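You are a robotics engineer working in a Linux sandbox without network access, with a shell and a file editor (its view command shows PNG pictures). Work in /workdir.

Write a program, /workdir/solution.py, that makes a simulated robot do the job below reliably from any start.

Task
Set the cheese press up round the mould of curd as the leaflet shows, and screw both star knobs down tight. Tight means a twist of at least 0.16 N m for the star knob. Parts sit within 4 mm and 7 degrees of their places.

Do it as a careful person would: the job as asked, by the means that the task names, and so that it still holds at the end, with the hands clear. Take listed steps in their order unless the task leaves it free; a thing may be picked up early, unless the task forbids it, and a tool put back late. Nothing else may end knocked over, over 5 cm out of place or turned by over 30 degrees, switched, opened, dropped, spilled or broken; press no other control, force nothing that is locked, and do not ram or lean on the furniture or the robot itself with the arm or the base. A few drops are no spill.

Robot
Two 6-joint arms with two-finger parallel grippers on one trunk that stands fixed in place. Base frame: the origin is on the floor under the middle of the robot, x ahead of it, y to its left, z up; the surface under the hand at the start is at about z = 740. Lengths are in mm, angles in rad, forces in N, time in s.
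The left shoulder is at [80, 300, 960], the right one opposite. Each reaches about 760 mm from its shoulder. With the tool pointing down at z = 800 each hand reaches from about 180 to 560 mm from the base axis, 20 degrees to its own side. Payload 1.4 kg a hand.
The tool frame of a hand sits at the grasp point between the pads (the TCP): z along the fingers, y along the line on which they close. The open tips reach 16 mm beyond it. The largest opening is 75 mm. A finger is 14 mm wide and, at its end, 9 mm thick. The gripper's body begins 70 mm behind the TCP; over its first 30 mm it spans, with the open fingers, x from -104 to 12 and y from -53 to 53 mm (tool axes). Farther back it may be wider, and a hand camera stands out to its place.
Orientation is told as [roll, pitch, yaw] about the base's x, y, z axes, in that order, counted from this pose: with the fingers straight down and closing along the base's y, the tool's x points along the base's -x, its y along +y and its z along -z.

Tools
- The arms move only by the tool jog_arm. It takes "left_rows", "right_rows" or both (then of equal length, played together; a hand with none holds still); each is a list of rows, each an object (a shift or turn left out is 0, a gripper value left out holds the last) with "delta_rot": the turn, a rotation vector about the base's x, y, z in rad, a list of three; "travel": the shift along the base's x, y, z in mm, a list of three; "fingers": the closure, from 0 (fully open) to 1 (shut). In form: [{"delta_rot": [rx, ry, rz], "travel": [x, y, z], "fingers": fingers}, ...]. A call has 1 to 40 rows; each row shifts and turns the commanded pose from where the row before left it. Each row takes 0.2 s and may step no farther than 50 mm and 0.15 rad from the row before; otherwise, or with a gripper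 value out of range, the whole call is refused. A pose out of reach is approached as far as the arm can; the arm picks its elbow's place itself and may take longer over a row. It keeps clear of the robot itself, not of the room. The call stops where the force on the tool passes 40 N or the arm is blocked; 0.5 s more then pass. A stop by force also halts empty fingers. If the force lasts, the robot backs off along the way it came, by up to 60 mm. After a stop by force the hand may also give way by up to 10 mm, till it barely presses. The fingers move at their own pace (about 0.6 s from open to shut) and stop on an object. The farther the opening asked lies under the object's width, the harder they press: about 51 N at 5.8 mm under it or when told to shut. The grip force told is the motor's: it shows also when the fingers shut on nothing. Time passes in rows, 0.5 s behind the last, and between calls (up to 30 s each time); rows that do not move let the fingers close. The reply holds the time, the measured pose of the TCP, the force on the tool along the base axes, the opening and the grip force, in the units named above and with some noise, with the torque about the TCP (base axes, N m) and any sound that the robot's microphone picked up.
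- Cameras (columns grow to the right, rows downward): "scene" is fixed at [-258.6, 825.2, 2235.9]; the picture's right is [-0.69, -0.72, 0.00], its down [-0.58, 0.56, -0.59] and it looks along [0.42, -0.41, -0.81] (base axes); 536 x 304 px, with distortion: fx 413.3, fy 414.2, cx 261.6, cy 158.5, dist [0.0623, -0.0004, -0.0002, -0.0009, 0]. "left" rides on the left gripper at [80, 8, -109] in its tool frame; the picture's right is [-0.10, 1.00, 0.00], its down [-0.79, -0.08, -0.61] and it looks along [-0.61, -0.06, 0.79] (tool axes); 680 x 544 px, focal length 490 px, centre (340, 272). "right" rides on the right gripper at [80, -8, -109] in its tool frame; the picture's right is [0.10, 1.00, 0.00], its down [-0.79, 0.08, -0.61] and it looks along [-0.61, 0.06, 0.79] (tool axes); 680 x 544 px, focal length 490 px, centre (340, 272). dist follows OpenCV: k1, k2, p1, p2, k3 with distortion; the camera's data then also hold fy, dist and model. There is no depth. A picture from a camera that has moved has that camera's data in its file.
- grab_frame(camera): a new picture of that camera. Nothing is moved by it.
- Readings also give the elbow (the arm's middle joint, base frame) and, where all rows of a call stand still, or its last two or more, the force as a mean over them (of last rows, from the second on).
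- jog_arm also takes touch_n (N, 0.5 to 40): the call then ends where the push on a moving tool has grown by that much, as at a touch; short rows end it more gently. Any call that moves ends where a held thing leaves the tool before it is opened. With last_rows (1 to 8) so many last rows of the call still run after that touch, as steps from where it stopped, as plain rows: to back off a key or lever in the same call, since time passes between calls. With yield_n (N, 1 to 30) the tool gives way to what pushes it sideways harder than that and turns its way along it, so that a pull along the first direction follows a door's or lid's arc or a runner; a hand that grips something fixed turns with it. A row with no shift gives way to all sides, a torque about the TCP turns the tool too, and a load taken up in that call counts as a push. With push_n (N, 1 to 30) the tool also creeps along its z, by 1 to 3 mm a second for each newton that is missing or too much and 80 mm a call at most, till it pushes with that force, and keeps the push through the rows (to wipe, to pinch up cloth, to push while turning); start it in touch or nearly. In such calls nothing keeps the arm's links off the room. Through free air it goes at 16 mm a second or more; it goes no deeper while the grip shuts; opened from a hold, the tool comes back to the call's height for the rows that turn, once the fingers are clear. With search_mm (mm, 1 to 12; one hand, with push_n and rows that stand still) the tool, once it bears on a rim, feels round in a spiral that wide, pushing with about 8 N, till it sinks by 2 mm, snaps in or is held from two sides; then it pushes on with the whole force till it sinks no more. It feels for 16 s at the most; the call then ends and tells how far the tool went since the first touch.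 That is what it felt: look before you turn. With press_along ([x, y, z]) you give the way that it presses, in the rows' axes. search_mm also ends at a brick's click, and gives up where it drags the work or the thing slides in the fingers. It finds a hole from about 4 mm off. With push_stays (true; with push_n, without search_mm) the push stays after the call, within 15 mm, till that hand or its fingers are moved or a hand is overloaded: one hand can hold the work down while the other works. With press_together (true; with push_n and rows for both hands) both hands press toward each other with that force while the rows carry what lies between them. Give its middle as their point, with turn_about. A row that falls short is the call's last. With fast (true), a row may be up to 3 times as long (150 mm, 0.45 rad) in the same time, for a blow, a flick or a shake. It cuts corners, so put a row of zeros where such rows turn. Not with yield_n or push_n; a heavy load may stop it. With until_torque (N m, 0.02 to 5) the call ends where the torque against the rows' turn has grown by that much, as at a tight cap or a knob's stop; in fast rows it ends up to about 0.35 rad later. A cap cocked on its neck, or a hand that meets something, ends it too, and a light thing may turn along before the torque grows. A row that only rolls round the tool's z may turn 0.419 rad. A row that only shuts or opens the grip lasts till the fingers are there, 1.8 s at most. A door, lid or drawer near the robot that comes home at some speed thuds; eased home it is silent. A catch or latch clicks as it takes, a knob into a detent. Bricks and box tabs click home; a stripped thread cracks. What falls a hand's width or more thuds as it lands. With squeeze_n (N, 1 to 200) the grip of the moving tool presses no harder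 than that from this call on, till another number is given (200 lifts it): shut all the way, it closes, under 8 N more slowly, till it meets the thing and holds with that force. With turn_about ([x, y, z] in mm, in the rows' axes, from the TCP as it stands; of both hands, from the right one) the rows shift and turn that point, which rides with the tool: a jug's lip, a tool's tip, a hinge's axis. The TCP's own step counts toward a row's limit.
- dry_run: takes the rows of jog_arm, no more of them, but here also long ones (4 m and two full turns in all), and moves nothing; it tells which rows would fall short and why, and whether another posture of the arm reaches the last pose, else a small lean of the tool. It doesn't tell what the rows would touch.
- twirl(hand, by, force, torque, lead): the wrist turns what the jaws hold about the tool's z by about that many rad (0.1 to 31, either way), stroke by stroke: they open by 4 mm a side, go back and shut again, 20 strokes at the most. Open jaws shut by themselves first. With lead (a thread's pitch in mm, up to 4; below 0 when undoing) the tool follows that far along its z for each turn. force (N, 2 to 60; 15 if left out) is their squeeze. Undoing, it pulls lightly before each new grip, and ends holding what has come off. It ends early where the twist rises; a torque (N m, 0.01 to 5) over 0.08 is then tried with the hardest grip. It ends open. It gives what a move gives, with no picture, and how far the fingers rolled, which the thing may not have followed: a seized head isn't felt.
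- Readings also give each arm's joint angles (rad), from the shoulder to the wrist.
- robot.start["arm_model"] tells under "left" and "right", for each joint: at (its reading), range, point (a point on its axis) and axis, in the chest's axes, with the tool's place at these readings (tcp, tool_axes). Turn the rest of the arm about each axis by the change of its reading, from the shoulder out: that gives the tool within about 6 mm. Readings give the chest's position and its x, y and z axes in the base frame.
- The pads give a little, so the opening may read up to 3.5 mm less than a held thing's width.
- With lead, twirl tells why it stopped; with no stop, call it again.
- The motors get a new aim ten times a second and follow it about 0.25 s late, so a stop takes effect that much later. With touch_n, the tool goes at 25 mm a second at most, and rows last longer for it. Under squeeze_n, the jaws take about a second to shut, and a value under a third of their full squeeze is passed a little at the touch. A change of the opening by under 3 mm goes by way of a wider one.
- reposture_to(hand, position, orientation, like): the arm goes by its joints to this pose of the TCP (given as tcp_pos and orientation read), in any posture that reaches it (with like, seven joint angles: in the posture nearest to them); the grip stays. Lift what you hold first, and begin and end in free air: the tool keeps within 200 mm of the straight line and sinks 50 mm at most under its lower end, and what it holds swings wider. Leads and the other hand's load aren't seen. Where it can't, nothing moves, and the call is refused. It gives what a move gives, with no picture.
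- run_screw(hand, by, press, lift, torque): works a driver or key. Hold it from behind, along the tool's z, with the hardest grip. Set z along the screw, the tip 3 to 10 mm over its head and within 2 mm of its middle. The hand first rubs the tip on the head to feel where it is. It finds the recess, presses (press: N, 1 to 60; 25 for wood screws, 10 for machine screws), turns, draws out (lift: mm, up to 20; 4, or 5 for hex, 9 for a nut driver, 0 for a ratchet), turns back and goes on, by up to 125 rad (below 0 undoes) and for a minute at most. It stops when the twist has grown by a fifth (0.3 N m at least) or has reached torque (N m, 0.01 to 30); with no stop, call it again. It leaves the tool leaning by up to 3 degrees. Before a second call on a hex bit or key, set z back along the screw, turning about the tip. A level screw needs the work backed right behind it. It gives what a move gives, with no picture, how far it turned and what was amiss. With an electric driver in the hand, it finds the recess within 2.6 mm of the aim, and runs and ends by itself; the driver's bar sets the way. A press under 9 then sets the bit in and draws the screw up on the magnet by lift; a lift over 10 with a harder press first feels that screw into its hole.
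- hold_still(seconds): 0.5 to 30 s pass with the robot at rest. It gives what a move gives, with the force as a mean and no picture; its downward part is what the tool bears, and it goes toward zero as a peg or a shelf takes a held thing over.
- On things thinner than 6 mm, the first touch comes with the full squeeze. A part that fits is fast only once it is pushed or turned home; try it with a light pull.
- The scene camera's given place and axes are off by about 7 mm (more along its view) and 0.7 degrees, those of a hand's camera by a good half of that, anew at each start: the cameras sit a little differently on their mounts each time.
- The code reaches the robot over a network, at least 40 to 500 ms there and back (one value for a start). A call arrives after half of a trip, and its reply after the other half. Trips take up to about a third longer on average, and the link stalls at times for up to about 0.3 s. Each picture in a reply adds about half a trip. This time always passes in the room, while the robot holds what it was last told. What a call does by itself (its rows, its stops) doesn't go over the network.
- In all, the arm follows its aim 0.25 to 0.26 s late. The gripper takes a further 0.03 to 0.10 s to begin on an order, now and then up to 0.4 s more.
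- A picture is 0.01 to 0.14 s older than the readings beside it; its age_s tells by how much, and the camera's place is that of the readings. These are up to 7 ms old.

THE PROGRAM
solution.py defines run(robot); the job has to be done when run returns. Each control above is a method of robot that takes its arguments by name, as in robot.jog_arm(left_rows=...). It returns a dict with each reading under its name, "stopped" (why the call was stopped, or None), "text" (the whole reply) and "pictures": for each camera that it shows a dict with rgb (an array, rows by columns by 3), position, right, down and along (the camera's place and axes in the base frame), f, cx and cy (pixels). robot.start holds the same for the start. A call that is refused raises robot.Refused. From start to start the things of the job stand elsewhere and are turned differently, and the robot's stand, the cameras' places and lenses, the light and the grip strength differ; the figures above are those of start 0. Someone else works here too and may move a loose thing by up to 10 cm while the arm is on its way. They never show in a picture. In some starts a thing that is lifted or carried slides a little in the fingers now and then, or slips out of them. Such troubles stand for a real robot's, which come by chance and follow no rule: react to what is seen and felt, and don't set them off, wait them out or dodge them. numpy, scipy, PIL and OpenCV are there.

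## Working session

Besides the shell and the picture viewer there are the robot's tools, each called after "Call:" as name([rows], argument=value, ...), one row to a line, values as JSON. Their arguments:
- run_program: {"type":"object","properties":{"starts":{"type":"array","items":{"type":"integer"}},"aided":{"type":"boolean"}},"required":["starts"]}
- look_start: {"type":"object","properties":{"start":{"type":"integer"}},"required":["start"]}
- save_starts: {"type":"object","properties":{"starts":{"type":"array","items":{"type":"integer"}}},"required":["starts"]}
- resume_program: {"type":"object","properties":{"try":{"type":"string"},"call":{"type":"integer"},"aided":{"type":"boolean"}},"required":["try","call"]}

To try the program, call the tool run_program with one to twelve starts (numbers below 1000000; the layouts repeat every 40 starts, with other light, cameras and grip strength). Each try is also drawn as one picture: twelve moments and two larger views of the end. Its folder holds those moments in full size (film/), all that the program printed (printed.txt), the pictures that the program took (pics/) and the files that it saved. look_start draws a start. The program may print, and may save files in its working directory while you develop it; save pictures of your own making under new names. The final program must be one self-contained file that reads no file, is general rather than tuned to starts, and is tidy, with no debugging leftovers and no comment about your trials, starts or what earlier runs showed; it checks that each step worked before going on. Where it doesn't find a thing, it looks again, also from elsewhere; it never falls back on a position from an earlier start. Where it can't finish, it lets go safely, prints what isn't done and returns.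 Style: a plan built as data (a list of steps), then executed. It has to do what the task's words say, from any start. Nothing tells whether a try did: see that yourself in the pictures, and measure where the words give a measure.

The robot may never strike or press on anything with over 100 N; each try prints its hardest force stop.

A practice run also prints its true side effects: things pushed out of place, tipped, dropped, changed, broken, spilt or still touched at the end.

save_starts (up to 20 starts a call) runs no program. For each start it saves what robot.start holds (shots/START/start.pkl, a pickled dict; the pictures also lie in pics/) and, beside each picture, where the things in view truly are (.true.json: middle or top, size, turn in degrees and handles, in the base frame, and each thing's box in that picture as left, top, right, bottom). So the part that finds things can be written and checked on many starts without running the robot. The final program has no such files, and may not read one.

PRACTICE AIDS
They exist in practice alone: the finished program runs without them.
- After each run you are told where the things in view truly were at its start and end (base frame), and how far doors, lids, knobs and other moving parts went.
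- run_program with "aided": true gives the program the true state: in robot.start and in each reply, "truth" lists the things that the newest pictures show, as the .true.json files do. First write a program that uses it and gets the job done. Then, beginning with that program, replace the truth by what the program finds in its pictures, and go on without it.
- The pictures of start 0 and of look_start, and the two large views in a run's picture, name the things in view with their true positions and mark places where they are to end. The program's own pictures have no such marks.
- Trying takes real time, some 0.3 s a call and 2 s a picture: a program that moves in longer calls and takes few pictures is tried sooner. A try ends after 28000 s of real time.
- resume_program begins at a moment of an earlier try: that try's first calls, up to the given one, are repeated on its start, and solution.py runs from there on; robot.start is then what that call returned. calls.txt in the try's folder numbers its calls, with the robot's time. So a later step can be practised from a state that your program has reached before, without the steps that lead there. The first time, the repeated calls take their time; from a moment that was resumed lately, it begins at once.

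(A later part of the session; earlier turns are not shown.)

```bash
cd /workdir; ls; wc -l src/*.py; cat src/a_kin.py src/b_shapes.py
```

```text
dev
pics
runs
shots
solution.py
src
start0
  185 src/a_kin.py
  130 src/b_shapes.py
  115 src/c_parts.py
  150 src/d_vision.py
  106 src/e_calib.py
   57 src/f_find.py
   92 src/g_room.py
  188 src/h_plan.py
 1023 total
"""Sets up the cheese press as its leaflet shows and screws both star knobs tight.

The hand cameras do all the finding. Each arm is first calibrated on the press itself; every part is then
measured on the table, again in the fingers, and against its place before it is lowered.
Lengths are in mm, angles in rad. A body's origin is the middle of its underside.
"""
from copy import copy
from dataclasses import dataclass
from functools import lru_cache
from itertools import product

import cv2
import numpy as np
from scipy.optimize import least_squares
from scipy.sparse.csgraph import dijkstra
from scipy.spatial import ConvexHull
from scipy.spatial.transform import Rotation

TABLE = 740.0
UP = np.array([0.0, 0.0, 1.0])
DEG = np.pi / 180
SIDES = {"left": 1, "right": -1}


class Trouble(Exception):
    """A step did not work out."""


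# ---------------------------------------------------------------- geometry and kinematics

def unit(v):
    return v / np.linalg.norm(v, axis=-1, keepdims=True)


def turn(rotvec):
    return cv2.Rodrigues(np.asarray(rotvec, float))[0]


def rotvec(R):
    return Rotation.from_matrix(R).as_rotvec()


def yawed(angle):
    return turn(UP * angle)


def heading(v):
    return np.arctan2(v[1], v[0])


def wrap(angle, period=2 * np.pi):
    return (angle + period / 2) % period - period / 2


def lean(R):
    """The angle between a body's axis and the vertical."""
    return np.arccos(np.clip(R[2, 2], -1, 1))


FINGERS_DOWN = np.diag([-1.0, 1.0, -1.0])


def tool_axes(yaw, tilt, roll=0.0):
    """The tool leaning by tilt from straight down toward the heading yaw, closing level unless rolled."""
    return yawed(yaw) @ turn([0, -tilt, 0]) @ yawed(roll) @ FINGERS_DOWN


@dataclass
class Pose:
    p: np.ndarray
    R: np.ndarray

    def __matmul__(self, other):
        return Pose(self.p + self.R @ other.p, self.R @ other.R)

    def inverse(self):
        return Pose(-self.R.T @ self.p, self.R.T)

    def world(self, points):
        return np.asarray(points, float) @ self.R.T + self.p

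    def local(self, points):
        return (points - self.p) @ self.R

    def shifted(self, by):
        return Pose(self.p + by, self.R)

    def swung(self, angle, centre):
        """Turned about the vertical through centre."""
        return Pose(centre + yawed(angle) @ (self.p - centre), yawed(angle) @ self.R)

    def way_to(self, other, step, angle_step):
        """Evenly spaced poses up to the other one."""
        shift, spin = other.p - self.p, rotvec(other.R @ self.R.T)
        n = int(np.ceil(max(np.linalg.norm(shift) / step, np.linalg.norm(spin) / angle_step, 1)))
        return [Pose(self.p + shift * k / n, turn(spin * k / n) @ self.R) for k in range(1, n + 1)]


def upright(x, y, z=TABLE, yaw=0.0):
    return Pose(np.array([x, y, z], float), yawed(yaw))


ORIGIN = upright(0, 0, 0)


UPPER_ARM, FOREARM, ELBOW_ZERO, WRIST = 264.0, 252.24, 0.2401, 74.0
TOOL_SIDE, TOOL_LENGTH = 44.0, 166.3
JOINT_LOW = np.array([-2.4, -1.3, 0.68, -1.45, 0.25, -1.95])
JOINT_HIGH = np.array([2.4, 1.9, 2.85, 1.45, 2.89, 1.95])
SAG = np.array([0, 0.6e-3, 1.6e-3, 3e-3, 10e-3, 0])  # rad per N m of gravity torque


def arm_base(side):
    return np.array([60.0, 300.0 * SIDES[side], 960.0])


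def forward(side, q):
    """The tool's pose, and the places of shoulder, elbow and both wrist joints."""
    s = SIDES[side]
    out = np.array([np.cos(q[0]), -s * np.sin(q[0]), 0])
    across = np.array([-out[1], out[0], 0])
    fore, tilt = q[1] + q[2] - ELBOW_ZERO, np.pi - q[1] - q[2] - q[3]
    swing, roll = s * (q[4] - np.pi / 2), -s * q[5]
    down = np.sin(tilt) * out - np.cos(tilt) * UP
    shoulder = arm_base(side) + 20 * out
    elbow = shoulder + UPPER_ARM * (np.sin(q[1]) * out + np.cos(q[1]) * UP)
    wrist = elbow + FOREARM * (np.sin(fore) * out + np.cos(fore) * UP)
    knuckle = wrist + WRIST * down
    z = np.cos(swing) * down + np.sin(swing) * across
    back = -np.cos(tilt) * out - np.sin(tilt) * UP
    sideways = np.cos(swing) * across - np.sin(swing) * down
    x, y = np.cos(roll) * back + np.sin(roll) * sideways, np.cos(roll) * sideways - np.sin(roll) * back
    tool = Pose(knuckle + TOOL_LENGTH * z + TOOL_SIDE * x, np.array([x, y, z]).T)
    return tool, np.array([shoulder, elbow, wrist, knuckle])


def joints_for(side, tool):
    """The joint angles for a tool pose; beyond the arm's length, those of the stretched arm."""
    s, (x, y, z) = SIDES[side], tool.R.T
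    knuckle = tool.p - TOOL_LENGTH * z - TOOL_SIDE * x - arm_base(side)
    azimuth = heading(knuckle)
    out = np.array([np.cos(azimuth), np.sin(azimuth), 0])
    tilt = np.arctan2(z @ out, -z[2])
    swing = np.arcsin(np.clip(z[1] * out[0] - z[0] * out[1], -1, 1))
    a, b = knuckle @ out - 20 - WRIST * np.sin(tilt), knuckle[2] + WRIST * np.cos(tilt)
    bend = np.arccos(np.clip((a * a + b * b - UPPER_ARM ** 2 - FOREARM ** 2) / (2 * UPPER_ARM * FOREARM), -1, 1))
    shoulder = np.arctan2(a, b) - np.arctan2(FOREARM * np.sin(bend), UPPER_ARM + FOREARM * np.cos(bend))
    elbow = bend + ELBOW_ZERO
    back = -np.cos(tilt) * out - np.sin(tilt) * UP
    return np.array([-s * azimuth, shoulder, elbow, np.pi - tilt - shoulder - elbow,
                     np.pi / 2 + s * swing, -s * np.arctan2(-back @ y, back @ x)])


def gravity_torques(q):
    tilt, swing = np.pi - q[1] - q[2] - q[3], q[4] - np.pi / 2
    wrist = np.sin(tilt) * (0.94 + 0.52 * np.cos(swing))
    elbow = wrist + 4.8 * np.sin(q[1] + q[2] - ELBOW_ZERO)
    return np.array([0, elbow + 7.8 * np.sin(q[1]), elbow, wrist, -0.52 * np.sin(swing) * np.cos(tilt), 0])


class ArmModel:
    """Links what an arm reads to where its tool and camera truly are."""

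    # joint offsets, camera shift, camera turn, the tool's own error in the first posture
    SPREAD = np.array([0.006, 0.007, 0.012, 0.06, 0.03, 0.06, 5, 5, 5, 0.007, 0.007, 0.007, 1.5, 1.5, 1.5])

    def __init__(self, side, first_joints):
        k = -SIDES[side]
        axes = np.array([[0.0976 * k, 0.9952, 0], [-0.7869, 0.0772 * k, -0.6122], [-0.6093, 0.0597 * k, 0.7907]])
        self.side, self.first_joints = side, first_joints
        self.given_mount = Pose(np.array([80, -7.8 * k, -109.2]), Rotation.from_matrix(axes.T).as_matrix())
        self.set_errors(np.zeros(len(self.SPREAD)))

    def set_errors(self, errors):
        self.errors, self.shift = errors, np.zeros(3)
        self.shift = errors[12:] + forward(self.side, self.first_joints)[0].p - self.true_tool(self.first_joints).p
        self.mount = Pose(self.given_mount.p + errors[6:9], turn(errors[9:12]) @ self.given_mount.R)

    def true_tool(self, q):
        return forward(self.side, q + self.errors[:6] + SAG * gravity_torques(q))[0].shifted(self.shift)

    def joints(self, true_tool):
        """The joint readings at which the tool truly has this pose."""
        q = joints_for(self.side, true_tool.shifted(-self.shift)) - self.errors[:6]
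        return q - SAG * gravity_torques(q - SAG * gravity_torques(q))


# ---------------------------------------------------------------- solids and their visible edges

def signed_distance(*excess):
    """The distance to a solid, from how far points lie beyond each of its bounds."""
    excess = np.array(excess)
    return np.minimum(excess.max(0), 0) + np.linalg.norm(np.maximum(excess, 0), axis=0)


def span_between(start, way, low, high):
    """Where rays enter and leave a layer, as fractions of their way."""
    way = np.where(np.abs(way) < 1e-6, 1e-6, way)
    a, b = (low + 0.2 - start) / way, (high - 0.2 - start) / way
    return np.minimum(a, b), np.maximum(a, b)


def span_in_circle(start, way, radius):
    a, b = (way ** 2).sum(1) + 1e-9, way @ start
    half = np.sqrt(np.maximum(b * b - a * (start @ start - radius ** 2), 0))
    return (-b - half) / a, (-b + half) / a


@dataclass
class Drum:
    """An upright cylinder, or with a bore a tube."""
    radius: float
    low: float
    high: float
    bore: float = 0.0
    at: tuple = (0.0, 0.0)

    @property
    def reach(self):
        return np.hypot(np.hypot(*self.at) + self.radius, self.high)

    def distance(self, points):
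        r, z = np.linalg.norm(points[..., :2] - self.at, axis=-1), points[..., 2]
        across = np.maximum(r - self.radius, self.bore - r) if self.bore else r - self.radius
        return signed_distance(across, np.maximum(self.low - z, z - self.high))

    def hides(self, eye, points):
        way, start = points - eye, eye[:2] - self.at
        a, b = span_between(eye[2], way[:, 2], self.low, self.high)
        c, d = span_in_circle(start, way[:, :2], self.radius - 0.2)
        enter, leave = np.maximum(np.maximum(a, c), 0), np.minimum(np.minimum(b, d), 1)
        if not self.bore:
            return enter < leave
        c, d = span_in_circle(start, way[:, :2], self.bore + 0.2)
        return (enter < leave) & ((enter < c) | (leave > d))


class Box:
    def __init__(self, low, high, frame=ORIGIN):
        self.low, self.high, self.frame = np.array(low, float), np.array(high, float), frame
        self.corners = frame.world(list(product(*zip(low, high))))
        self.reach = np.linalg.norm(self.corners, axis=1).max()

    def distance(self, points):
        points = self.frame.local(points)
        return signed_distance(*np.moveaxis(np.maximum(self.low - points, points - self.high), -1, 0))

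    def hides(self, eye, points):
        a, b = span_between(self.frame.local(eye), (points - eye) @ self.frame.R, self.low, self.high)
        return np.maximum(a.max(1), 0) < np.minimum(b.min(1), 1)

    def edges(self, spacing=6.0):
        pairs = [[i, i | bit] for i in range(8) for bit in (1, 2, 4) if not i & bit]
        return np.vstack([path(self.corners[pair], spacing) for pair in pairs])


class Hull:
    """The convex solid round some points."""

    def __init__(self, points):
        self.faces, self.reach = ConvexHull(points).equations, np.linalg.norm(points, axis=1).max()

    def hides(self, eye, points):
        outside, inward = self.faces[:, :3] @ eye + self.faces[:, 3], (eye - points) @ self.faces[:, :3].T
        crossing = outside / np.where(np.abs(inward) < 1e-9, 1e-9, inward)
        return np.where(inward > -1e-9, crossing, 0).max(1) < np.where(inward > -1e-9, 1, crossing).min(1).clip(max=1)


def path(corners, spacing=3.0, weight=1.0):
    """Edge samples along a polyline: rows of point, direction and weight."""
    corners, rows = np.array(corners, float), []
    for a, b in zip(corners, corners[1:]):
        n = int(np.ceil(np.linalg.norm(b - a) / spacing))
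        rows += [np.r_[a + (b - a) * (k + 0.5) / n, unit(b - a), weight] for k in range(n)]
    return np.array(rows)


def ring(radius, z, at=(0, 0), weight=1.0):
    n = int(np.clip(3 * radius, 12, 72))
    a = np.arange(n) * 2 * np.pi / n
    return np.c_[at[0] + radius * np.cos(a), at[1] + radius * np.sin(a), np.full(n, z),
                 -np.sin(a), np.cos(a), np.zeros(n), np.full(n, weight)]


def flanks(drum, eye):
    """Edge samples along the two sides of a drum's silhouette."""
    toward = eye[:2] - drum.at
    half = np.arccos(min(drum.radius / np.linalg.norm(toward), 1))
    n = int(np.clip((drum.high - drum.low) / 2.5, 3, 36))
    z = np.tile(drum.low + (drum.high - drum.low) * (np.arange(n) + 0.5) / n, 2)
    a = np.repeat(heading(toward) + np.array([-half, half]), n)
    return np.c_[drum.at + drum.radius * np.c_[np.cos(a), np.sin(a)], z, np.tile([0, 0, 1, 1], (2 * n, 1))]


class Shape:
    def __init__(self, solids, marks, rounds=()):
        self.solids, self.marks, self.rounds = solids, np.vstack([np.zeros((0, 7)), *marks]), rounds
        self.reach = max((solid.reach for solid in solids), default=0)

    def edges(self, eye):
        return np.vstack([self.marks] + [flanks(drum, eye) for drum in self.rounds])


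@dataclass
class Body:
    shape: Shape
    pose: Pose

    def distance(self, points):
        points = self.pose.local(points)
        return np.min([solid.distance(points) for solid in self.shape.solids], axis=0)

    def hides(self, eye, points):
        eye, points = self.pose.local(eye), self.pose.local(points)
        return np.any([np.zeros(len(points))] + [solid.hides(eye, points) for solid in self.shape.solids], axis=0)
```

```bash
cd /workdir; cat src/c_parts.py src/d_vision.py
```

```text
# ---------------------------------------------------------------- the gripper, the press and its parts

FINGER_BACK = np.array([[6, 2.1, 15.6], [4.6, 7.8, -10.3], [6.1, 18.6, -40.2]])
FINGER_FRONT = np.array([[6, 0, 15.6], [-6.4, 0, 15.5], [-24.1, 0.5, -3.7], [-48, 1.6, -34.7]])


def both_fingers(points, opening):
    return [(np.asarray(points) + [0, opening / 2, 0]) * [1, sign, 1] for sign in (1, -1)]


def finger_shape(opening):
    return Shape([], [path(edge) for line in (FINGER_BACK, FINGER_FRONT) for edge in both_fingers(line, opening)])


def gripper_pieces(side, opening):
    """Convex pieces that together cover what a hand's camera sees of its gripper."""
    tip = [*FINGER_BACK[:2], *FINGER_FRONT[:3]]
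    root = [FINGER_BACK[1], FINGER_FRONT[2], (4.6, 0, -10.3), (-56, 1.9, -45), (7, 24, -53), (7, 24, -75), (7, 0, -75)]
    rack = np.array(list(product((8, -30), (opening / 2 - 37, opening / 2 + 24), (-60, -80))))
    return both_fingers(tip, opening) + both_fingers(root, opening) + [rack * [1, SIDES[side], 1]]


PALE_WOOD = ((28, 38), (0.26, 0.55), (0.45, 9))  # hue, saturation, brightness against the table's
BOARD = np.array([69.7, 112, 19.5])
RODS, ROD_TOP = [(0, 88), (0, -88)], 210.0
PEGS, SCREWS = list(product((47.4, -47.4), repeat=2)), list(product((56, -56), (98, -98)))


def press_shape():
    board = Box(BOARD * [-1, -1, 0], BOARD)
    rods = [drum for at in RODS for drum in (Drum(4.9, 25, 158, at=at), Drum(4.6, 158, ROD_TOP, at=at))]
    flanges = [Drum(9, BOARD[2], 25, at=at) for at in RODS]
    pegs = [Drum(3.6, BOARD[2], 32, at=at) for at in PEGS]
    marks = [ring(9, 25, at, 0.5) for at in RODS] + [ring(4, BOARD[2], at, 0.5) for at in SCREWS]
    rounds = rods + [Drum(3.6, BOARD[2], 28, at=at) for at in PEGS]
    return Shape([board, *rods, *flanges, *pegs], [board.edges(), *marks], rounds)


PRESS = press_shape()


@dataclass
class Part:
    """A kind of loose part: how it looks and how it is held."""
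    name: str
    shape: Shape
    radius: float
    height: float
    colour: tuple  # hue, saturation and brightness ranges
    patch: tuple  # half length, half width and height of the patch that has this colour
    period: float  # the turn after which it looks the same; 0 if it is round
    width: float  # between the pads
    grips: tuple  # where the pads' middle goes, for a tool that heads along the part's x


def tray_shape():
    wall = Drum(62, 0, 21.5, 58.2)
    ribs = [Box((45.3, -1.6, 4), (58.2, 1.6, 11.5), upright(0, 0, 0, k * 60 * DEG)) for k in range(6)]
    rings = [ring(62, 21.5), ring(58.2, 21.5), ring(62, 0, weight=0.4), ring(58.2, 4, weight=0.5)]
    return Shape([wall, Drum(62, 0, 4), *ribs], rings + [rib.edges(5) * [1, 1, 1, 1, 1, 1, 0.4] for rib in ribs], [wall])


def mould_shape():
    wall = Drum(44, 0, 77.5, 40.3)
    rings = [ring(44, 77.5), ring(41, 77.5, weight=0.6), ring(44, 0), ring(40.3, 51, weight=0.4)]
    return Shape([wall, Drum(44, 0, 51)], rings, [wall])


def follower_shape():
    disc, stem = Drum(38.8, 0, 10), Drum(9.9, 10, 43)
    return Shape([disc, stem, Drum(7.6, 10, 46)], [ring(38.8, 10), ring(38.8, 0.5), ring(9.9, 10), ring(7.6, 46)],
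                 [disc, stem])


def bar_shape():
    bar = Box((-105.8, -17.8, 0), (105.8, 17.8, 17.7))
    return Shape([bar], [bar.edges()] + [ring(r, 17.7, at[::-1]) for at in RODS for r in (9.7, 7.8)])


def knob_shape():
    a = np.arange(37) * 10 * DEG
    r, hub = 21 - 2.4 * (1 - np.cos(6 * a)), Drum(10.7, 0, 12)
    stars = [path(np.c_[r * np.cos(a), r * np.sin(a), np.full(37, z)], 9) for z in (12, 28)]
    return Shape([hub, Drum(16.5, 12, 28)], [*stars, ring(10.7, 0)], [hub])


def sleeve(radius, low, high, bore=0.0):
    drum = Drum(radius, low, high, bore)
    return Shape([drum], [ring(radius, low), ring(radius, high)] + [ring(bore, high)] * bool(bore), [drum])


def leaflet_shape():
    """An A3 sheet on a wedge, in the sheet's own frame, with the large picture of the press from above."""
    frames = [[(0, y0, z0), (0, y1, z0), (0, y1, z1), (0, y0, z1), (0, y0, z0)]
              for y0, y1, z0, z1 in ((-210, 210, 2, 297), (-155, -44, 12, 81))]
    return Shape([Box((0, -210, 0), (180, 210, 297))], [path(frames[0], 12), path(frames[1], 5)])


LEAFLET, LEAFLET_LEAN = leaflet_shape(), Pose(np.zeros(3), turn([0, 27 * DEG, 0]))
KNOB_BULK = Shape([Drum(21, 0, 28)], [])
DARK_WOOD, YELLOW = ((10, 28), (0.25, 0.7), (0.1, 9)), ((33, 58), (0.5, 1), (0.2, 9))
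TRAY = Part("whey tray", tray_shape(), 62, 22, ((213, 236), (0.28, 1), (0.1, 9)), (62, 62, 14), 60 * DEG,
            4, ((0, 60, 17), (0, -60, 17)))
MOULD = Part("mould", mould_shape(), 44, 78, ((24, 56), (0.09, 0.3), (0.4, 9)), (38, 38, 66), 0,
             4, ((0, 42, 70), (0, -42, 70)))
FOLLOWER = Part("follower", follower_shape(), 39, 46, YELLOW, (39, 39, 8), 0, 20, ((0, 0, 38),))
BLOCK = Part("pusher block", sleeve(25.8, 0, 42), 26, 42, DARK_WOOD, (26, 26, 21), 0, 52, ((0, 0, 28),))
BAR = Part("bar", bar_shape(), 108, 18, DARK_WOOD, (106, 18, 14), np.pi, 36, ((0, 0, 14), (-30, 0, 14), (-55, 0, 14)))
SPRING = Part("spring", sleeve(10.3, 2, 30.5, 7.6), 11, 32, ((90, 170), (0.16, 1), (0.1, 9)), (11, 11, 16), 0,
              21, ((0, 0, 21),))
COLLAR = Part("collar", sleeve(14.3, 0, 15.8, 6.9), 14.5, 16, YELLOW, (14, 14, 8), 0, 29, ((0, 0, 14),))
KNOB = Part("star knob", knob_shape(), 21, 28, ((0, 360), (0, 0.35), (0, 0.68)), (19, 19, 20), 60 * DEG,
            38, ((0, 0, 21),))


# ---------------------------------------------------------------- pictures

EDGE_CONTRAST = 2.0
OPPONENT_COLOURS = np.array([[33, 34, 33], [110, -110, 0], [55, 55, -110]], np.float32)


def sample(image, pixels):
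    pixels = np.asarray(pixels, np.float32)
    if pixels.ndim == 2:
        return sample(image, pixels[:, None])[:, 0]
    return cv2.remap(image, pixels[..., 0], pixels[..., 1], cv2.INTER_LINEAR)


def table_grey(rgb):
    """The colour of the bare table in a picture that shows much of it."""
    colours = rgb[::4, ::4].reshape(-1, 3) + 4.0
    colours = colours[(colours.mean(1) > 70) & (colours.mean(1) < 235)]
    tints, tint = np.log(colours[:, [0, 2]] / colours[:, [1]]), np.array([0.03, -0.04])
    for spread in (0.15, 0.1, 0.06):
        near = np.linalg.norm(tints - tint, axis=1) < spread
        tint = np.median(tints[near], axis=0)
    return np.median(colours[near, 1]) * np.exp([tint[0], 0, tint[1]])


def in_colour(hsv, colour):
    low, high = np.array(colour).T
    return ((hsv >= low) & (hsv <= high)).all(-1)


class View:
    """A hand camera's picture, with the readings that place it."""

    def __init__(self, picture, model, joints, opening, grey):
        self.model, self.joints, self.opening = model, joints, opening
        self.focal, self.centre = picture["f"], np.array([picture["cx"], picture["cy"]]) - 0.5
        balanced = (picture["rgb"] / grey).astype(np.float32)
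        self.hsv = cv2.cvtColor(cv2.blur(balanced, (3, 3)), cv2.COLOR_RGB2HSV)
        self.tones = cv2.transform(np.sqrt(cv2.GaussianBlur(balanced, (0, 0), 0.7) + 0.05), OPPONENT_COLOURS)
        self.place()

    def place(self, margin=4):
        """Takes the camera's pose from the arm's model and masks the gripper."""
        self.tool = self.model.true_tool(self.joints)
        self.camera = self.tool @ self.model.mount
        covered = np.zeros(self.hsv.shape[:2], np.uint8)
        for piece in gripper_pieces(self.model.side, self.opening):
            hull = cv2.convexHull(self.project(self.tool.world(piece)).round().astype(np.int32))
            cv2.fillConvexPoly(covered, hull, 1)
        covered[-30:] = 1
        self.free = 1 - cv2.dilate(covered, np.ones((2 * margin + 1,) * 2, np.uint8)).astype(np.float32)
        self.in_front = []

    def between_fingers(self):
        """The same view for a thing in the grip, which may stand before the fingers as well as behind them."""
        view = copy(self)
        view.free = np.ones_like(self.free)
        pieces = gripper_pieces(self.model.side, self.opening + 3)
        view.in_front = [Body(Shape([Hull(piece) for piece in pieces], []), self.tool)]
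        return view

    def project(self, points, camera=None):
        ahead = (camera or self.camera).local(points)
        return self.focal * ahead[..., :2] / np.maximum(ahead[..., 2:], 1) + self.centre

    def on_level(self, pixels, z):
        """Where the rays of these pixels meet the height z."""
        flat = (np.asarray(pixels, float) - self.centre) / self.focal
        rays = np.concatenate([flat, np.ones_like(flat[..., :1])], axis=-1) @ self.camera.R.T
        return self.camera.p + rays * (z - self.camera.p[2]) / np.minimum(rays[..., 2:], -1e-3)

    def shows(self, points, others=()):
        seen = sample(self.free, self.project(points)) > 0.99
        for body in (*others, *self.in_front):
            seen &= ~body.hides(self.camera.p, points)
        return seen

    def outline(self, body, others=()):
        """The body's edge samples in sight: points, pixels, normals in the picture, weights."""
        edges = body.shape.edges(body.pose.local(self.camera.p))
        edges = edges[self.shows(body.pose.world(edges[:, :3]), [body, *others])]
        points = body.pose.world(edges[:, :3])
        pixels = self.project(points)
        along = self.project(points + 0.1 * edges[:, 3:6] @ body.pose.R.T) - pixels
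        return points, pixels, unit(along[:, ::-1] * [-1, 1] + 1e-12), edges[:, 6]

    def nearest_edges(self, pixels, normals, blur):
        """How far along each normal the likeliest edge lies, and how clear it is (0 to 1)."""
        reach = np.ceil(2.5 * blur) + 1
        offsets = np.arange(-reach, reach + 0.1, 0.5)
        lines = pixels[:, None] + offsets[:, None] * normals[:, None]
        beside = (normals[:, ::-1] * [1, -1])[:, None]
        tones = sum(sample(self.tones, lines + k * beside) for k in (-1.5, 0, 1.5)) / 3
        step = np.linalg.norm(tones[:, 2:] - tones[:, :-2], axis=2)
        before, middle, after = step[:, :-2], step[:, 1:-1], step[:, 2:]
        peaks = (middle >= before) & (middle > after) & (sample(self.free, lines)[:, 2:-2] > 0.99)
        clear = peaks * middle ** 2 / (middle ** 2 + EDGE_CONTRAST ** 2)
        fine = offsets[2:-2] + 0.25 * np.clip((before - after) / np.minimum(before - 2 * middle + after, -1e-6), -1, 1)
        best = np.arange(len(pixels)), (clear * np.exp(-0.5 * (offsets[2:-2] / (1.5 * blur)) ** 2)).argmax(1)
        return fine[best], clear[best]

    def best_shift(self, body, reach, others=()):
        """The shift across the view, of up to reach pixels, that lays most of the body's outline on edges."""
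        points, pixels, normals, weights = self.outline(body, others)
        if len(points) < 6:
            return np.zeros(3)
        slopes = [cv2.GaussianBlur(cv2.Sobel(self.tones, -1, k, 1 - k, scale=1 / 8), (0, 0), 1) for k in (1, 0)]
        shifts = np.array(list(product(np.arange(-reach, reach + 1, 2.0), repeat=2)))
        tried = pixels[:, None] + shifts
        step = sum(sample(slope, tried) * normals[:, k, None, None] for k, slope in enumerate(slopes))
        step, counted = (step ** 2).sum(2), sample(self.free, tried) * weights[:, None]
        score = (counted * step / (step + EDGE_CONTRAST ** 2)).sum(0) / (counted.sum(0) + 0.15 * weights.sum())
        depth = self.camera.local(points)[:, 2].mean()
        return self.camera.R[:, :2] @ shifts[score.argmax()] * depth / self.focal


@dataclass
class Match:
    pose: Pose
    score: float  # the share of the outline in sight that lies on edges
    samples: int  # how much of the outline is in sight


def fit(view, body, spread, others=(), frame=None, blurs=(5, 3.5, 2.5, 1.5, 1, 1), start=np.zeros(3)):
    """Lays a body's outline on a picture's edges.

    spread tells how far the body may be off: three shifts and three turns in frame (the base's axes at the
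    body if left out).
    """
    frame = frame or Pose(body.pose.p, np.eye(3))
    prior, x = np.diag(np.maximum(spread, 1e-6) ** -2.0), np.r_[start @ frame.R, 0, 0, 0]

    def moved():
        return frame @ Pose(x[:3], turn(x[3:])) @ frame.inverse() @ body.pose

    for blur in blurs:
        points, pixels, normals, weights = view.outline(Body(body.shape, moved()), others)
        if len(points) < 6:
            return Match(body.pose, 0.0, 0)
        gaps, clear = view.nearest_edges(pixels, normals, blur)
        slope = np.stack([((view.project(points + 0.01 * axis) - pixels) * normals).sum(1) * 100
                          for axis in frame.R.T], axis=1)
        slope, change = np.c_[slope, np.cross(frame.local(points) - x[:3], slope)], np.zeros(6)
        for tolerance in (1, 0.7, 0.5, 0.5):
            trust = weights * clear / (1 + ((gaps - slope @ change) / (tolerance * blur)) ** 2) ** 2 / (2 * blur) ** 2
            change = np.linalg.solve(slope.T @ (slope * trust[:, None]) + prior, slope.T @ (trust * gaps) - prior @ x)
        x = x + change
    agrees = np.abs(gaps - slope @ change) < 1.2
    return Match(moved(), float((weights * clear * agrees).sum() / weights.sum()), len(points))
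```

```bash
cd /workdir; cat src/e_calib.py src/f_find.py src/g_room.py
```

```text
# ---------------------------------------------------------------- calibration on the press

@dataclass
class Sighting:
    """Pixels at which a view shows known points of the press, or of the fingers."""
    view: View
    points: np.ndarray
    pixels: np.ndarray
    of_press: bool


def sighting(view, body, frame, of_press):
    points, pixels = view.outline(body)[:2]
    some = np.linspace(0, len(points) - 1, 24).astype(int)
    return Sighting(view, frame.local(points[some]), pixels[some], of_press)


def sight_fingers(view):
    """Finds the open fingers in a picture; None if they are not plain to see."""
    view.free[:] = 1
    fingers = Body(finger_shape(view.opening), view.tool)
    matches = []
    for depth in (-8, -4, 0, 4, 8):
        nearer = view.camera.R[:, 2] * depth
        start = nearer + view.best_shift(Body(fingers.shape, view.tool.shifted(nearer)), 44)
        matches.append(fit(view, fingers, [8, 8, 8, 0.004, 0.004, 0.004], start=start))
    best = max(matches, key=lambda match: match.score)
    return sighting(view, Body(fingers.shape, best.pose), best.pose, False) if best.score > 0.7 else None


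def find_board(view):
    """The rough pose of the press, from the patch of pale wood that is most like its board."""
    wood = cv2.morphologyEx(in_colour(view.hsv, PALE_WOOD).astype(np.uint8), cv2.MORPH_OPEN, np.ones((5, 5)))
    grid = np.stack(np.meshgrid(np.arange(150, 850, 4.0), np.arange(-500, 500, 4.0), TABLE + BOARD[2]), -1)[:, :, 0]
    votes = sample((2 * wood.astype(np.float32) - 1) * view.free, view.project(grid))
    around = np.stack(np.meshgrid(*[np.arange(-136, 137, 4.0)] * 2, 0.0), -1)[:, :, 0]
    best, pose = 700, None
    for yaw in np.arange(-30, 31, 2) * DEG:
        board = (np.abs(around @ yawed(yaw)) < BOARD + 2).all(-1).astype(np.float32)
        total = cv2.filter2D(votes, -1, board, borderType=cv2.BORDER_CONSTANT)
        if total.max() > best:
            best, pose = total.max(), upright(*grid.reshape(-1, 3)[total.argmax(), :2], yaw=yaw)
    return pose


def snap_to_studs(view, pose):
    """Corrects a rough pose of the press by the pegs and screws that dot its board."""
    wood = cv2.morphologyEx(in_colour(view.hsv, PALE_WOOD).astype(np.uint8), cv2.MORPH_OPEN, np.ones((2, 2)))
    count, labels, stats, centres = cv2.connectedComponentsWithStats(1 - wood, connectivity=4)
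    dots = {True: [], False: []}
    for k in np.flatnonzero((stats[:, 4] > 15) & (stats[:, 4] < 900)):
        scale = view.focal / np.linalg.norm(view.on_level(centres[k], TABLE + BOARD[2]) - view.camera.p)
        if 12 < stats[k, 4] / scale ** 2 < 170 and stats[k, 2:4].max() < 20 * scale:
            saturation, value = np.median(view.hsv[labels == k], axis=0)[1:]
            dots[bool(value < 0.65 and saturation > 0.3)].append(centres[k])
    studs = [((*at, BOARD[2] + 5), True) for at in PEGS] + [((*at, BOARD[2]), False) for at in SCREWS]
    spread, x = np.array([15, 15, 12, 0.07, 0.07, 0.07]), np.zeros(6)

    def moved(x):
        return Pose(pose.p + x[:3], turn(x[3:]) @ pose.R)

    for gate in (24, 14, 6):
        pairs = []
        for stud, dark in studs:
            place = moved(x).world(stud)
            gaps = [np.linalg.norm(view.on_level(dot, place[2]) - place) for dot in dots[dark]]
            if min(gaps, default=gate) < gate:
                pairs.append((stud, dots[dark][np.argmin(gaps)]))
        if len(pairs) < 3:
            break
        points, pixels = map(np.array, zip(*pairs))
        x = least_squares(lambda x: np.r_[(view.project(moved(x).world(points)) - pixels).ravel(), x / spread],
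                          x, loss="soft_l1", x_scale=spread).x
    return moved(x)


def sight_press(view, rough):
    """Finds the press in a picture, near a rough pose; None if it is not plain to see."""
    best = max((fit(view, Body(PRESS, pose), [10, 10, 10, 0.07, 0.07, 0.07])
                for pose in (snap_to_studs(view, rough), rough)), key=lambda match: match.score)
    return sighting(view, Body(PRESS, best.pose), best.pose, True) if best.score > 0.74 and best.samples > 110 else None


def calibrate(models, sightings, press):
    """Sets the arms' errors so that all sightings agree; returns the press's pose and each sighting's miss."""
    size = len(ArmModel.SPREAD)

    def misses(x):
        for k, model in enumerate(models):
            model.set_errors(x[3 + k * size:3 + (k + 1) * size].copy())
        result = []
        for seen in sightings:
            tool = seen.view.model.true_tool(seen.view.joints)
            frame = upright(x[0], x[1], yaw=x[2]) if seen.of_press else tool
            result.append(seen.view.project(frame.world(seen.points), tool @ seen.view.model.mount) - seen.pixels)
        return np.array(result)

    spread = np.concatenate([[200, 200, 0.5]] + [ArmModel.SPREAD] * len(models))
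    start = np.concatenate([[*press.p[:2], heading(press.R[:, 0])]] + [model.errors for model in models])
    expected = np.r_[start[:3], np.zeros(size * len(models))]
    noise = np.array([4.0 if seen.of_press else 1.0 for seen in sightings])[:, None, None]
    x = least_squares(lambda x: np.r_[(misses(x) / noise).ravel(), (x - expected) / spread], start,
                      x_scale=spread, loss="soft_l1", f_scale=1.5, ftol=1e-4).x
    return upright(x[0], x[1], yaw=x[2]), np.sqrt((misses(x) ** 2).sum(2).mean(1))


# ---------------------------------------------------------------- finding parts

GRID = 3.0
TABLE_GRID = np.stack(np.meshgrid(np.arange(150, 880, GRID), np.arange(-640, 640, GRID), TABLE), -1)[:, :, 0]


def colour_spots(view, part, others):
    """Rough poses of patches on the table that have the part's colour and size, the likeliest first."""
    length, width, height = part.patch
    pixels = view.project(TABLE_GRID + UP * height)
    seen = sample(view.free, pixels)
    coloured = sample(in_colour(view.hsv, part.colour).astype(np.float32), pixels) * seen
    reach = GRID * np.ceil((length + 24) / GRID)
    around = np.stack(np.meshgrid(*[np.arange(-reach, reach + 1, GRID)] * 2, 0.0), -1)[:, :, 0]
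    yaws, scores = np.arange(0, 180, 4 if length > width else 180) * DEG, []
    for yaw in yaws:
        if length > width:
            beyond = (np.abs(around @ yawed(yaw))[..., :2] - [length, width]).max(-1)
        else:
            beyond = np.linalg.norm(around, axis=-1) - width
        inside, rim = beyond < 0, (beyond > 4) & (beyond < 14 + height / 4)
        kernel = (inside / inside.sum() - 0.9 * rim / rim.sum()).astype(np.float32)
        scores.append(cv2.filter2D(coloured, -1, kernel, borderType=cv2.BORDER_CONSTANT))
    score, spots = np.max(scores, axis=0), []
    for _ in range(10):
        cell = np.unravel_index(score.argmax(), score.shape)
        if score[cell] < 0.3:
            break
        spot = Pose(TABLE_GRID[cell], yawed(yaws[np.argmax([s[cell] for s in scores])]))
        score[np.linalg.norm(TABLE_GRID - spot.p, axis=-1) < length + 12] = 0
        if not any(body.hides(view.camera.p, spot.p[None] + UP * height)[0] for body in others):
            spots.append(spot)
    return spots


def colour_fill(view, part, pose):
    """How much more of the part's colour there is within its outline than just outside."""
    pixels = view.project(pose.world(part.shape.edges(pose.local(view.camera.p))[:, :3]))
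    inside = cv2.fillConvexPoly(np.zeros(view.free.shape, np.uint8), cv2.convexHull(pixels.round().astype(np.int32)), 1)
    outside = cv2.dilate(inside, np.ones((15, 15))) - cv2.dilate(inside, np.ones((5, 5)))
    shares = [in_colour(view.hsv[zone * view.free > 0], part.colour) for zone in (inside, outside)]
    return shares[0].sum() / (len(shares[0]) + 1) - shares[1].sum() / (len(shares[1]) + 1)


def match_part(view, part, rough, others, doubt=12.0):
    """The best fit of a resting part that lies within about doubt of a rough pose; None if it is not there."""
    reach = 2 * np.ceil(0.7 * doubt * view.focal / np.linalg.norm(rough.p - view.camera.p))
    spins = np.arange(0, 60, 15) * DEG if 0 < part.period < np.pi and doubt > 4 else [0]
    spread, matches = [doubt, doubt, 1.5, 0.003, 0.003, 0.1], []
    for spin in spins:
        body = Body(part.shape, rough.swung(spin, rough.p))
        matches.append(fit(view, body, spread, others, start=view.best_shift(body, min(reach, 40), others)))
    best = max(matches, key=lambda match: match.score)
    best.fill = colour_fill(view, part, best.pose)
    return best


# ---------------------------------------------------------------- keeping clear of things

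def finger_balls():
    """Balls (centre and radius) that fill a finger; y counts from its pad."""
    balls = [(x, y, 16, 0) for x in (-7, 7) for y in (0, 9)] + [(-79, 8, -62, 9), (-94, 8, -66, 9)]
    for z, front, thick in ((11.5, -9, 9), (4, -17, 9), (-4, -24, 9), (-13, -31, 9), (-22, -38, 12), (-32, -46, 16),
                            (-44, -56, 20), (-58, -70, 24)):
        r = thick / 2
        balls += [(x, r, z, r) for x in np.linspace(7 - r, front + r, int((7 - front) / thick + 0.9))]
    return np.array(balls, float)


FINGER_BALLS = finger_balls()
PALM_BALLS = np.array([(x, y, -78, 16) for x in (-4, -25, -46, -67, -88) for y in (-37, -13, 13, 37)]
                      + [(-44, 0, z, 36) for z in (-115, -155)] + [(25, 0, -114, 10), (50, 0, -114, 10)], float)


def hand_balls(side, opening):
    fingers = [np.c_[points, FINGER_BALLS[:, 3]] for points in both_fingers(FINGER_BALLS[:, :3], opening)]
    return np.vstack([*fingers, PALM_BALLS, [83, 8 * SIDES[side], -113, 18]])


def part_balls(part):
    """Balls that fill a part roughly."""
    if part is BAR:
        return np.array([(x, y, 9, 9) for x in np.linspace(-97, 97, 14) for y in (-9, 9)])
    r = min(part.height / 2, 11)
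    rim = ring(part.radius - r, 0)[::3, :2] if part.radius > 16 else ring(part.radius - r + 0.1, 0)[::2, :2]
    levels = [r] if part is FOLLOWER else np.linspace(r, part.height - r, int(part.height / 20 + 1))
    return np.array([(*at, z, r) for at in rim for z in levels])


TABLE_TOP = Body(Shape([Box((170, -2000, -40), (2000, 2000, 0))], []), upright(0, 0))
STAND = Body(Shape([Box((-300, -425, 790), (165, 425, 865)), Box((-300, -380, 790), (125, 380, 1500))], []), ORIGIN)
UNSEEN = Body(Shape([Box((180, -900, 0), (900, 900, 215))], []), upright(0, 0))
# In the press's frame: the wall behind it, and what belongs to the neighbouring jobs on either side.
NEIGHBOURS = Shape([Box((280, -2000, 0), (400, 2000, 900)), Box((-400, 450, 0), (300, 900, 50)),
                    Box((-400, -900, 0), (300, -450, 50)), Box((-300, -900, 0), (300, -720, 200)),
                    Box((0, -900, 0), (200, -450, 300), Pose(np.array([40.0, 0, 0]), turn([0, 27 * DEG, 0])))], [])


@dataclass(eq=False)
class Thing:
    """One of the loose parts, and where it was last seen."""
    part: Part
    pose: Pose
    fitted: bool = False

    @property
    def body(self):
        return Body(self.part.shape, self.pose)

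    @property
    def bulk(self):
        return Body(KNOB_BULK if self.part is KNOB else self.part.shape, self.pose)


class Room:
    def __init__(self):
        self.press, self.fixtures, self.things = None, [STAND, UNSEEN], []

    def obstacles(self, without=None):
        return self.fixtures + [thing.bulk for thing in self.things if thing is not without]

    def in_sight(self, without=None):
        return self.fixtures + [thing.body for thing in self.things if thing is not without]


def gaps(bodies, centres, radii):
    """For each set of balls, the least gap to the bodies, up to 40."""
    least = np.full(centres.shape[:2], 40.0)
    for body in bodies:
        near = np.linalg.norm(centres - body.pose.p, axis=-1) - radii < body.shape.reach + 40
        if near.any():
            least[near] = np.minimum(least[near], body.distance(centres[near]) - np.broadcast_to(radii, near.shape)[near])
    return least.min(1)


def slack(model, tool):
    """How far an arm's joints stay from their ends at a pose; negative where it is out of reach."""
    q = model.joints(tool)
    return min((q - JOINT_LOW).min(), (JOINT_HIGH - q).min(), q[2] + model.errors[2] - ELBOW_ZERO - 0.2)


def clearance(model, poses, balls, bodies):
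    """For each tool pose, the gap that the balls riding on the tool and the forearm leave to the bodies."""
    links = np.array([forward(model.side, model.joints(pose))[1] for pose in poses])
    forearm = np.stack([links[:, 3], links[:, 2], 0.3 * links[:, 1] + 0.7 * links[:, 2]], axis=1)
    centres = np.concatenate([[pose.world(balls[:, :3]) for pose in poses], forearm], axis=1)
    return gaps(bodies, centres, np.r_[balls[:, 3], 40, 40, 40])
```

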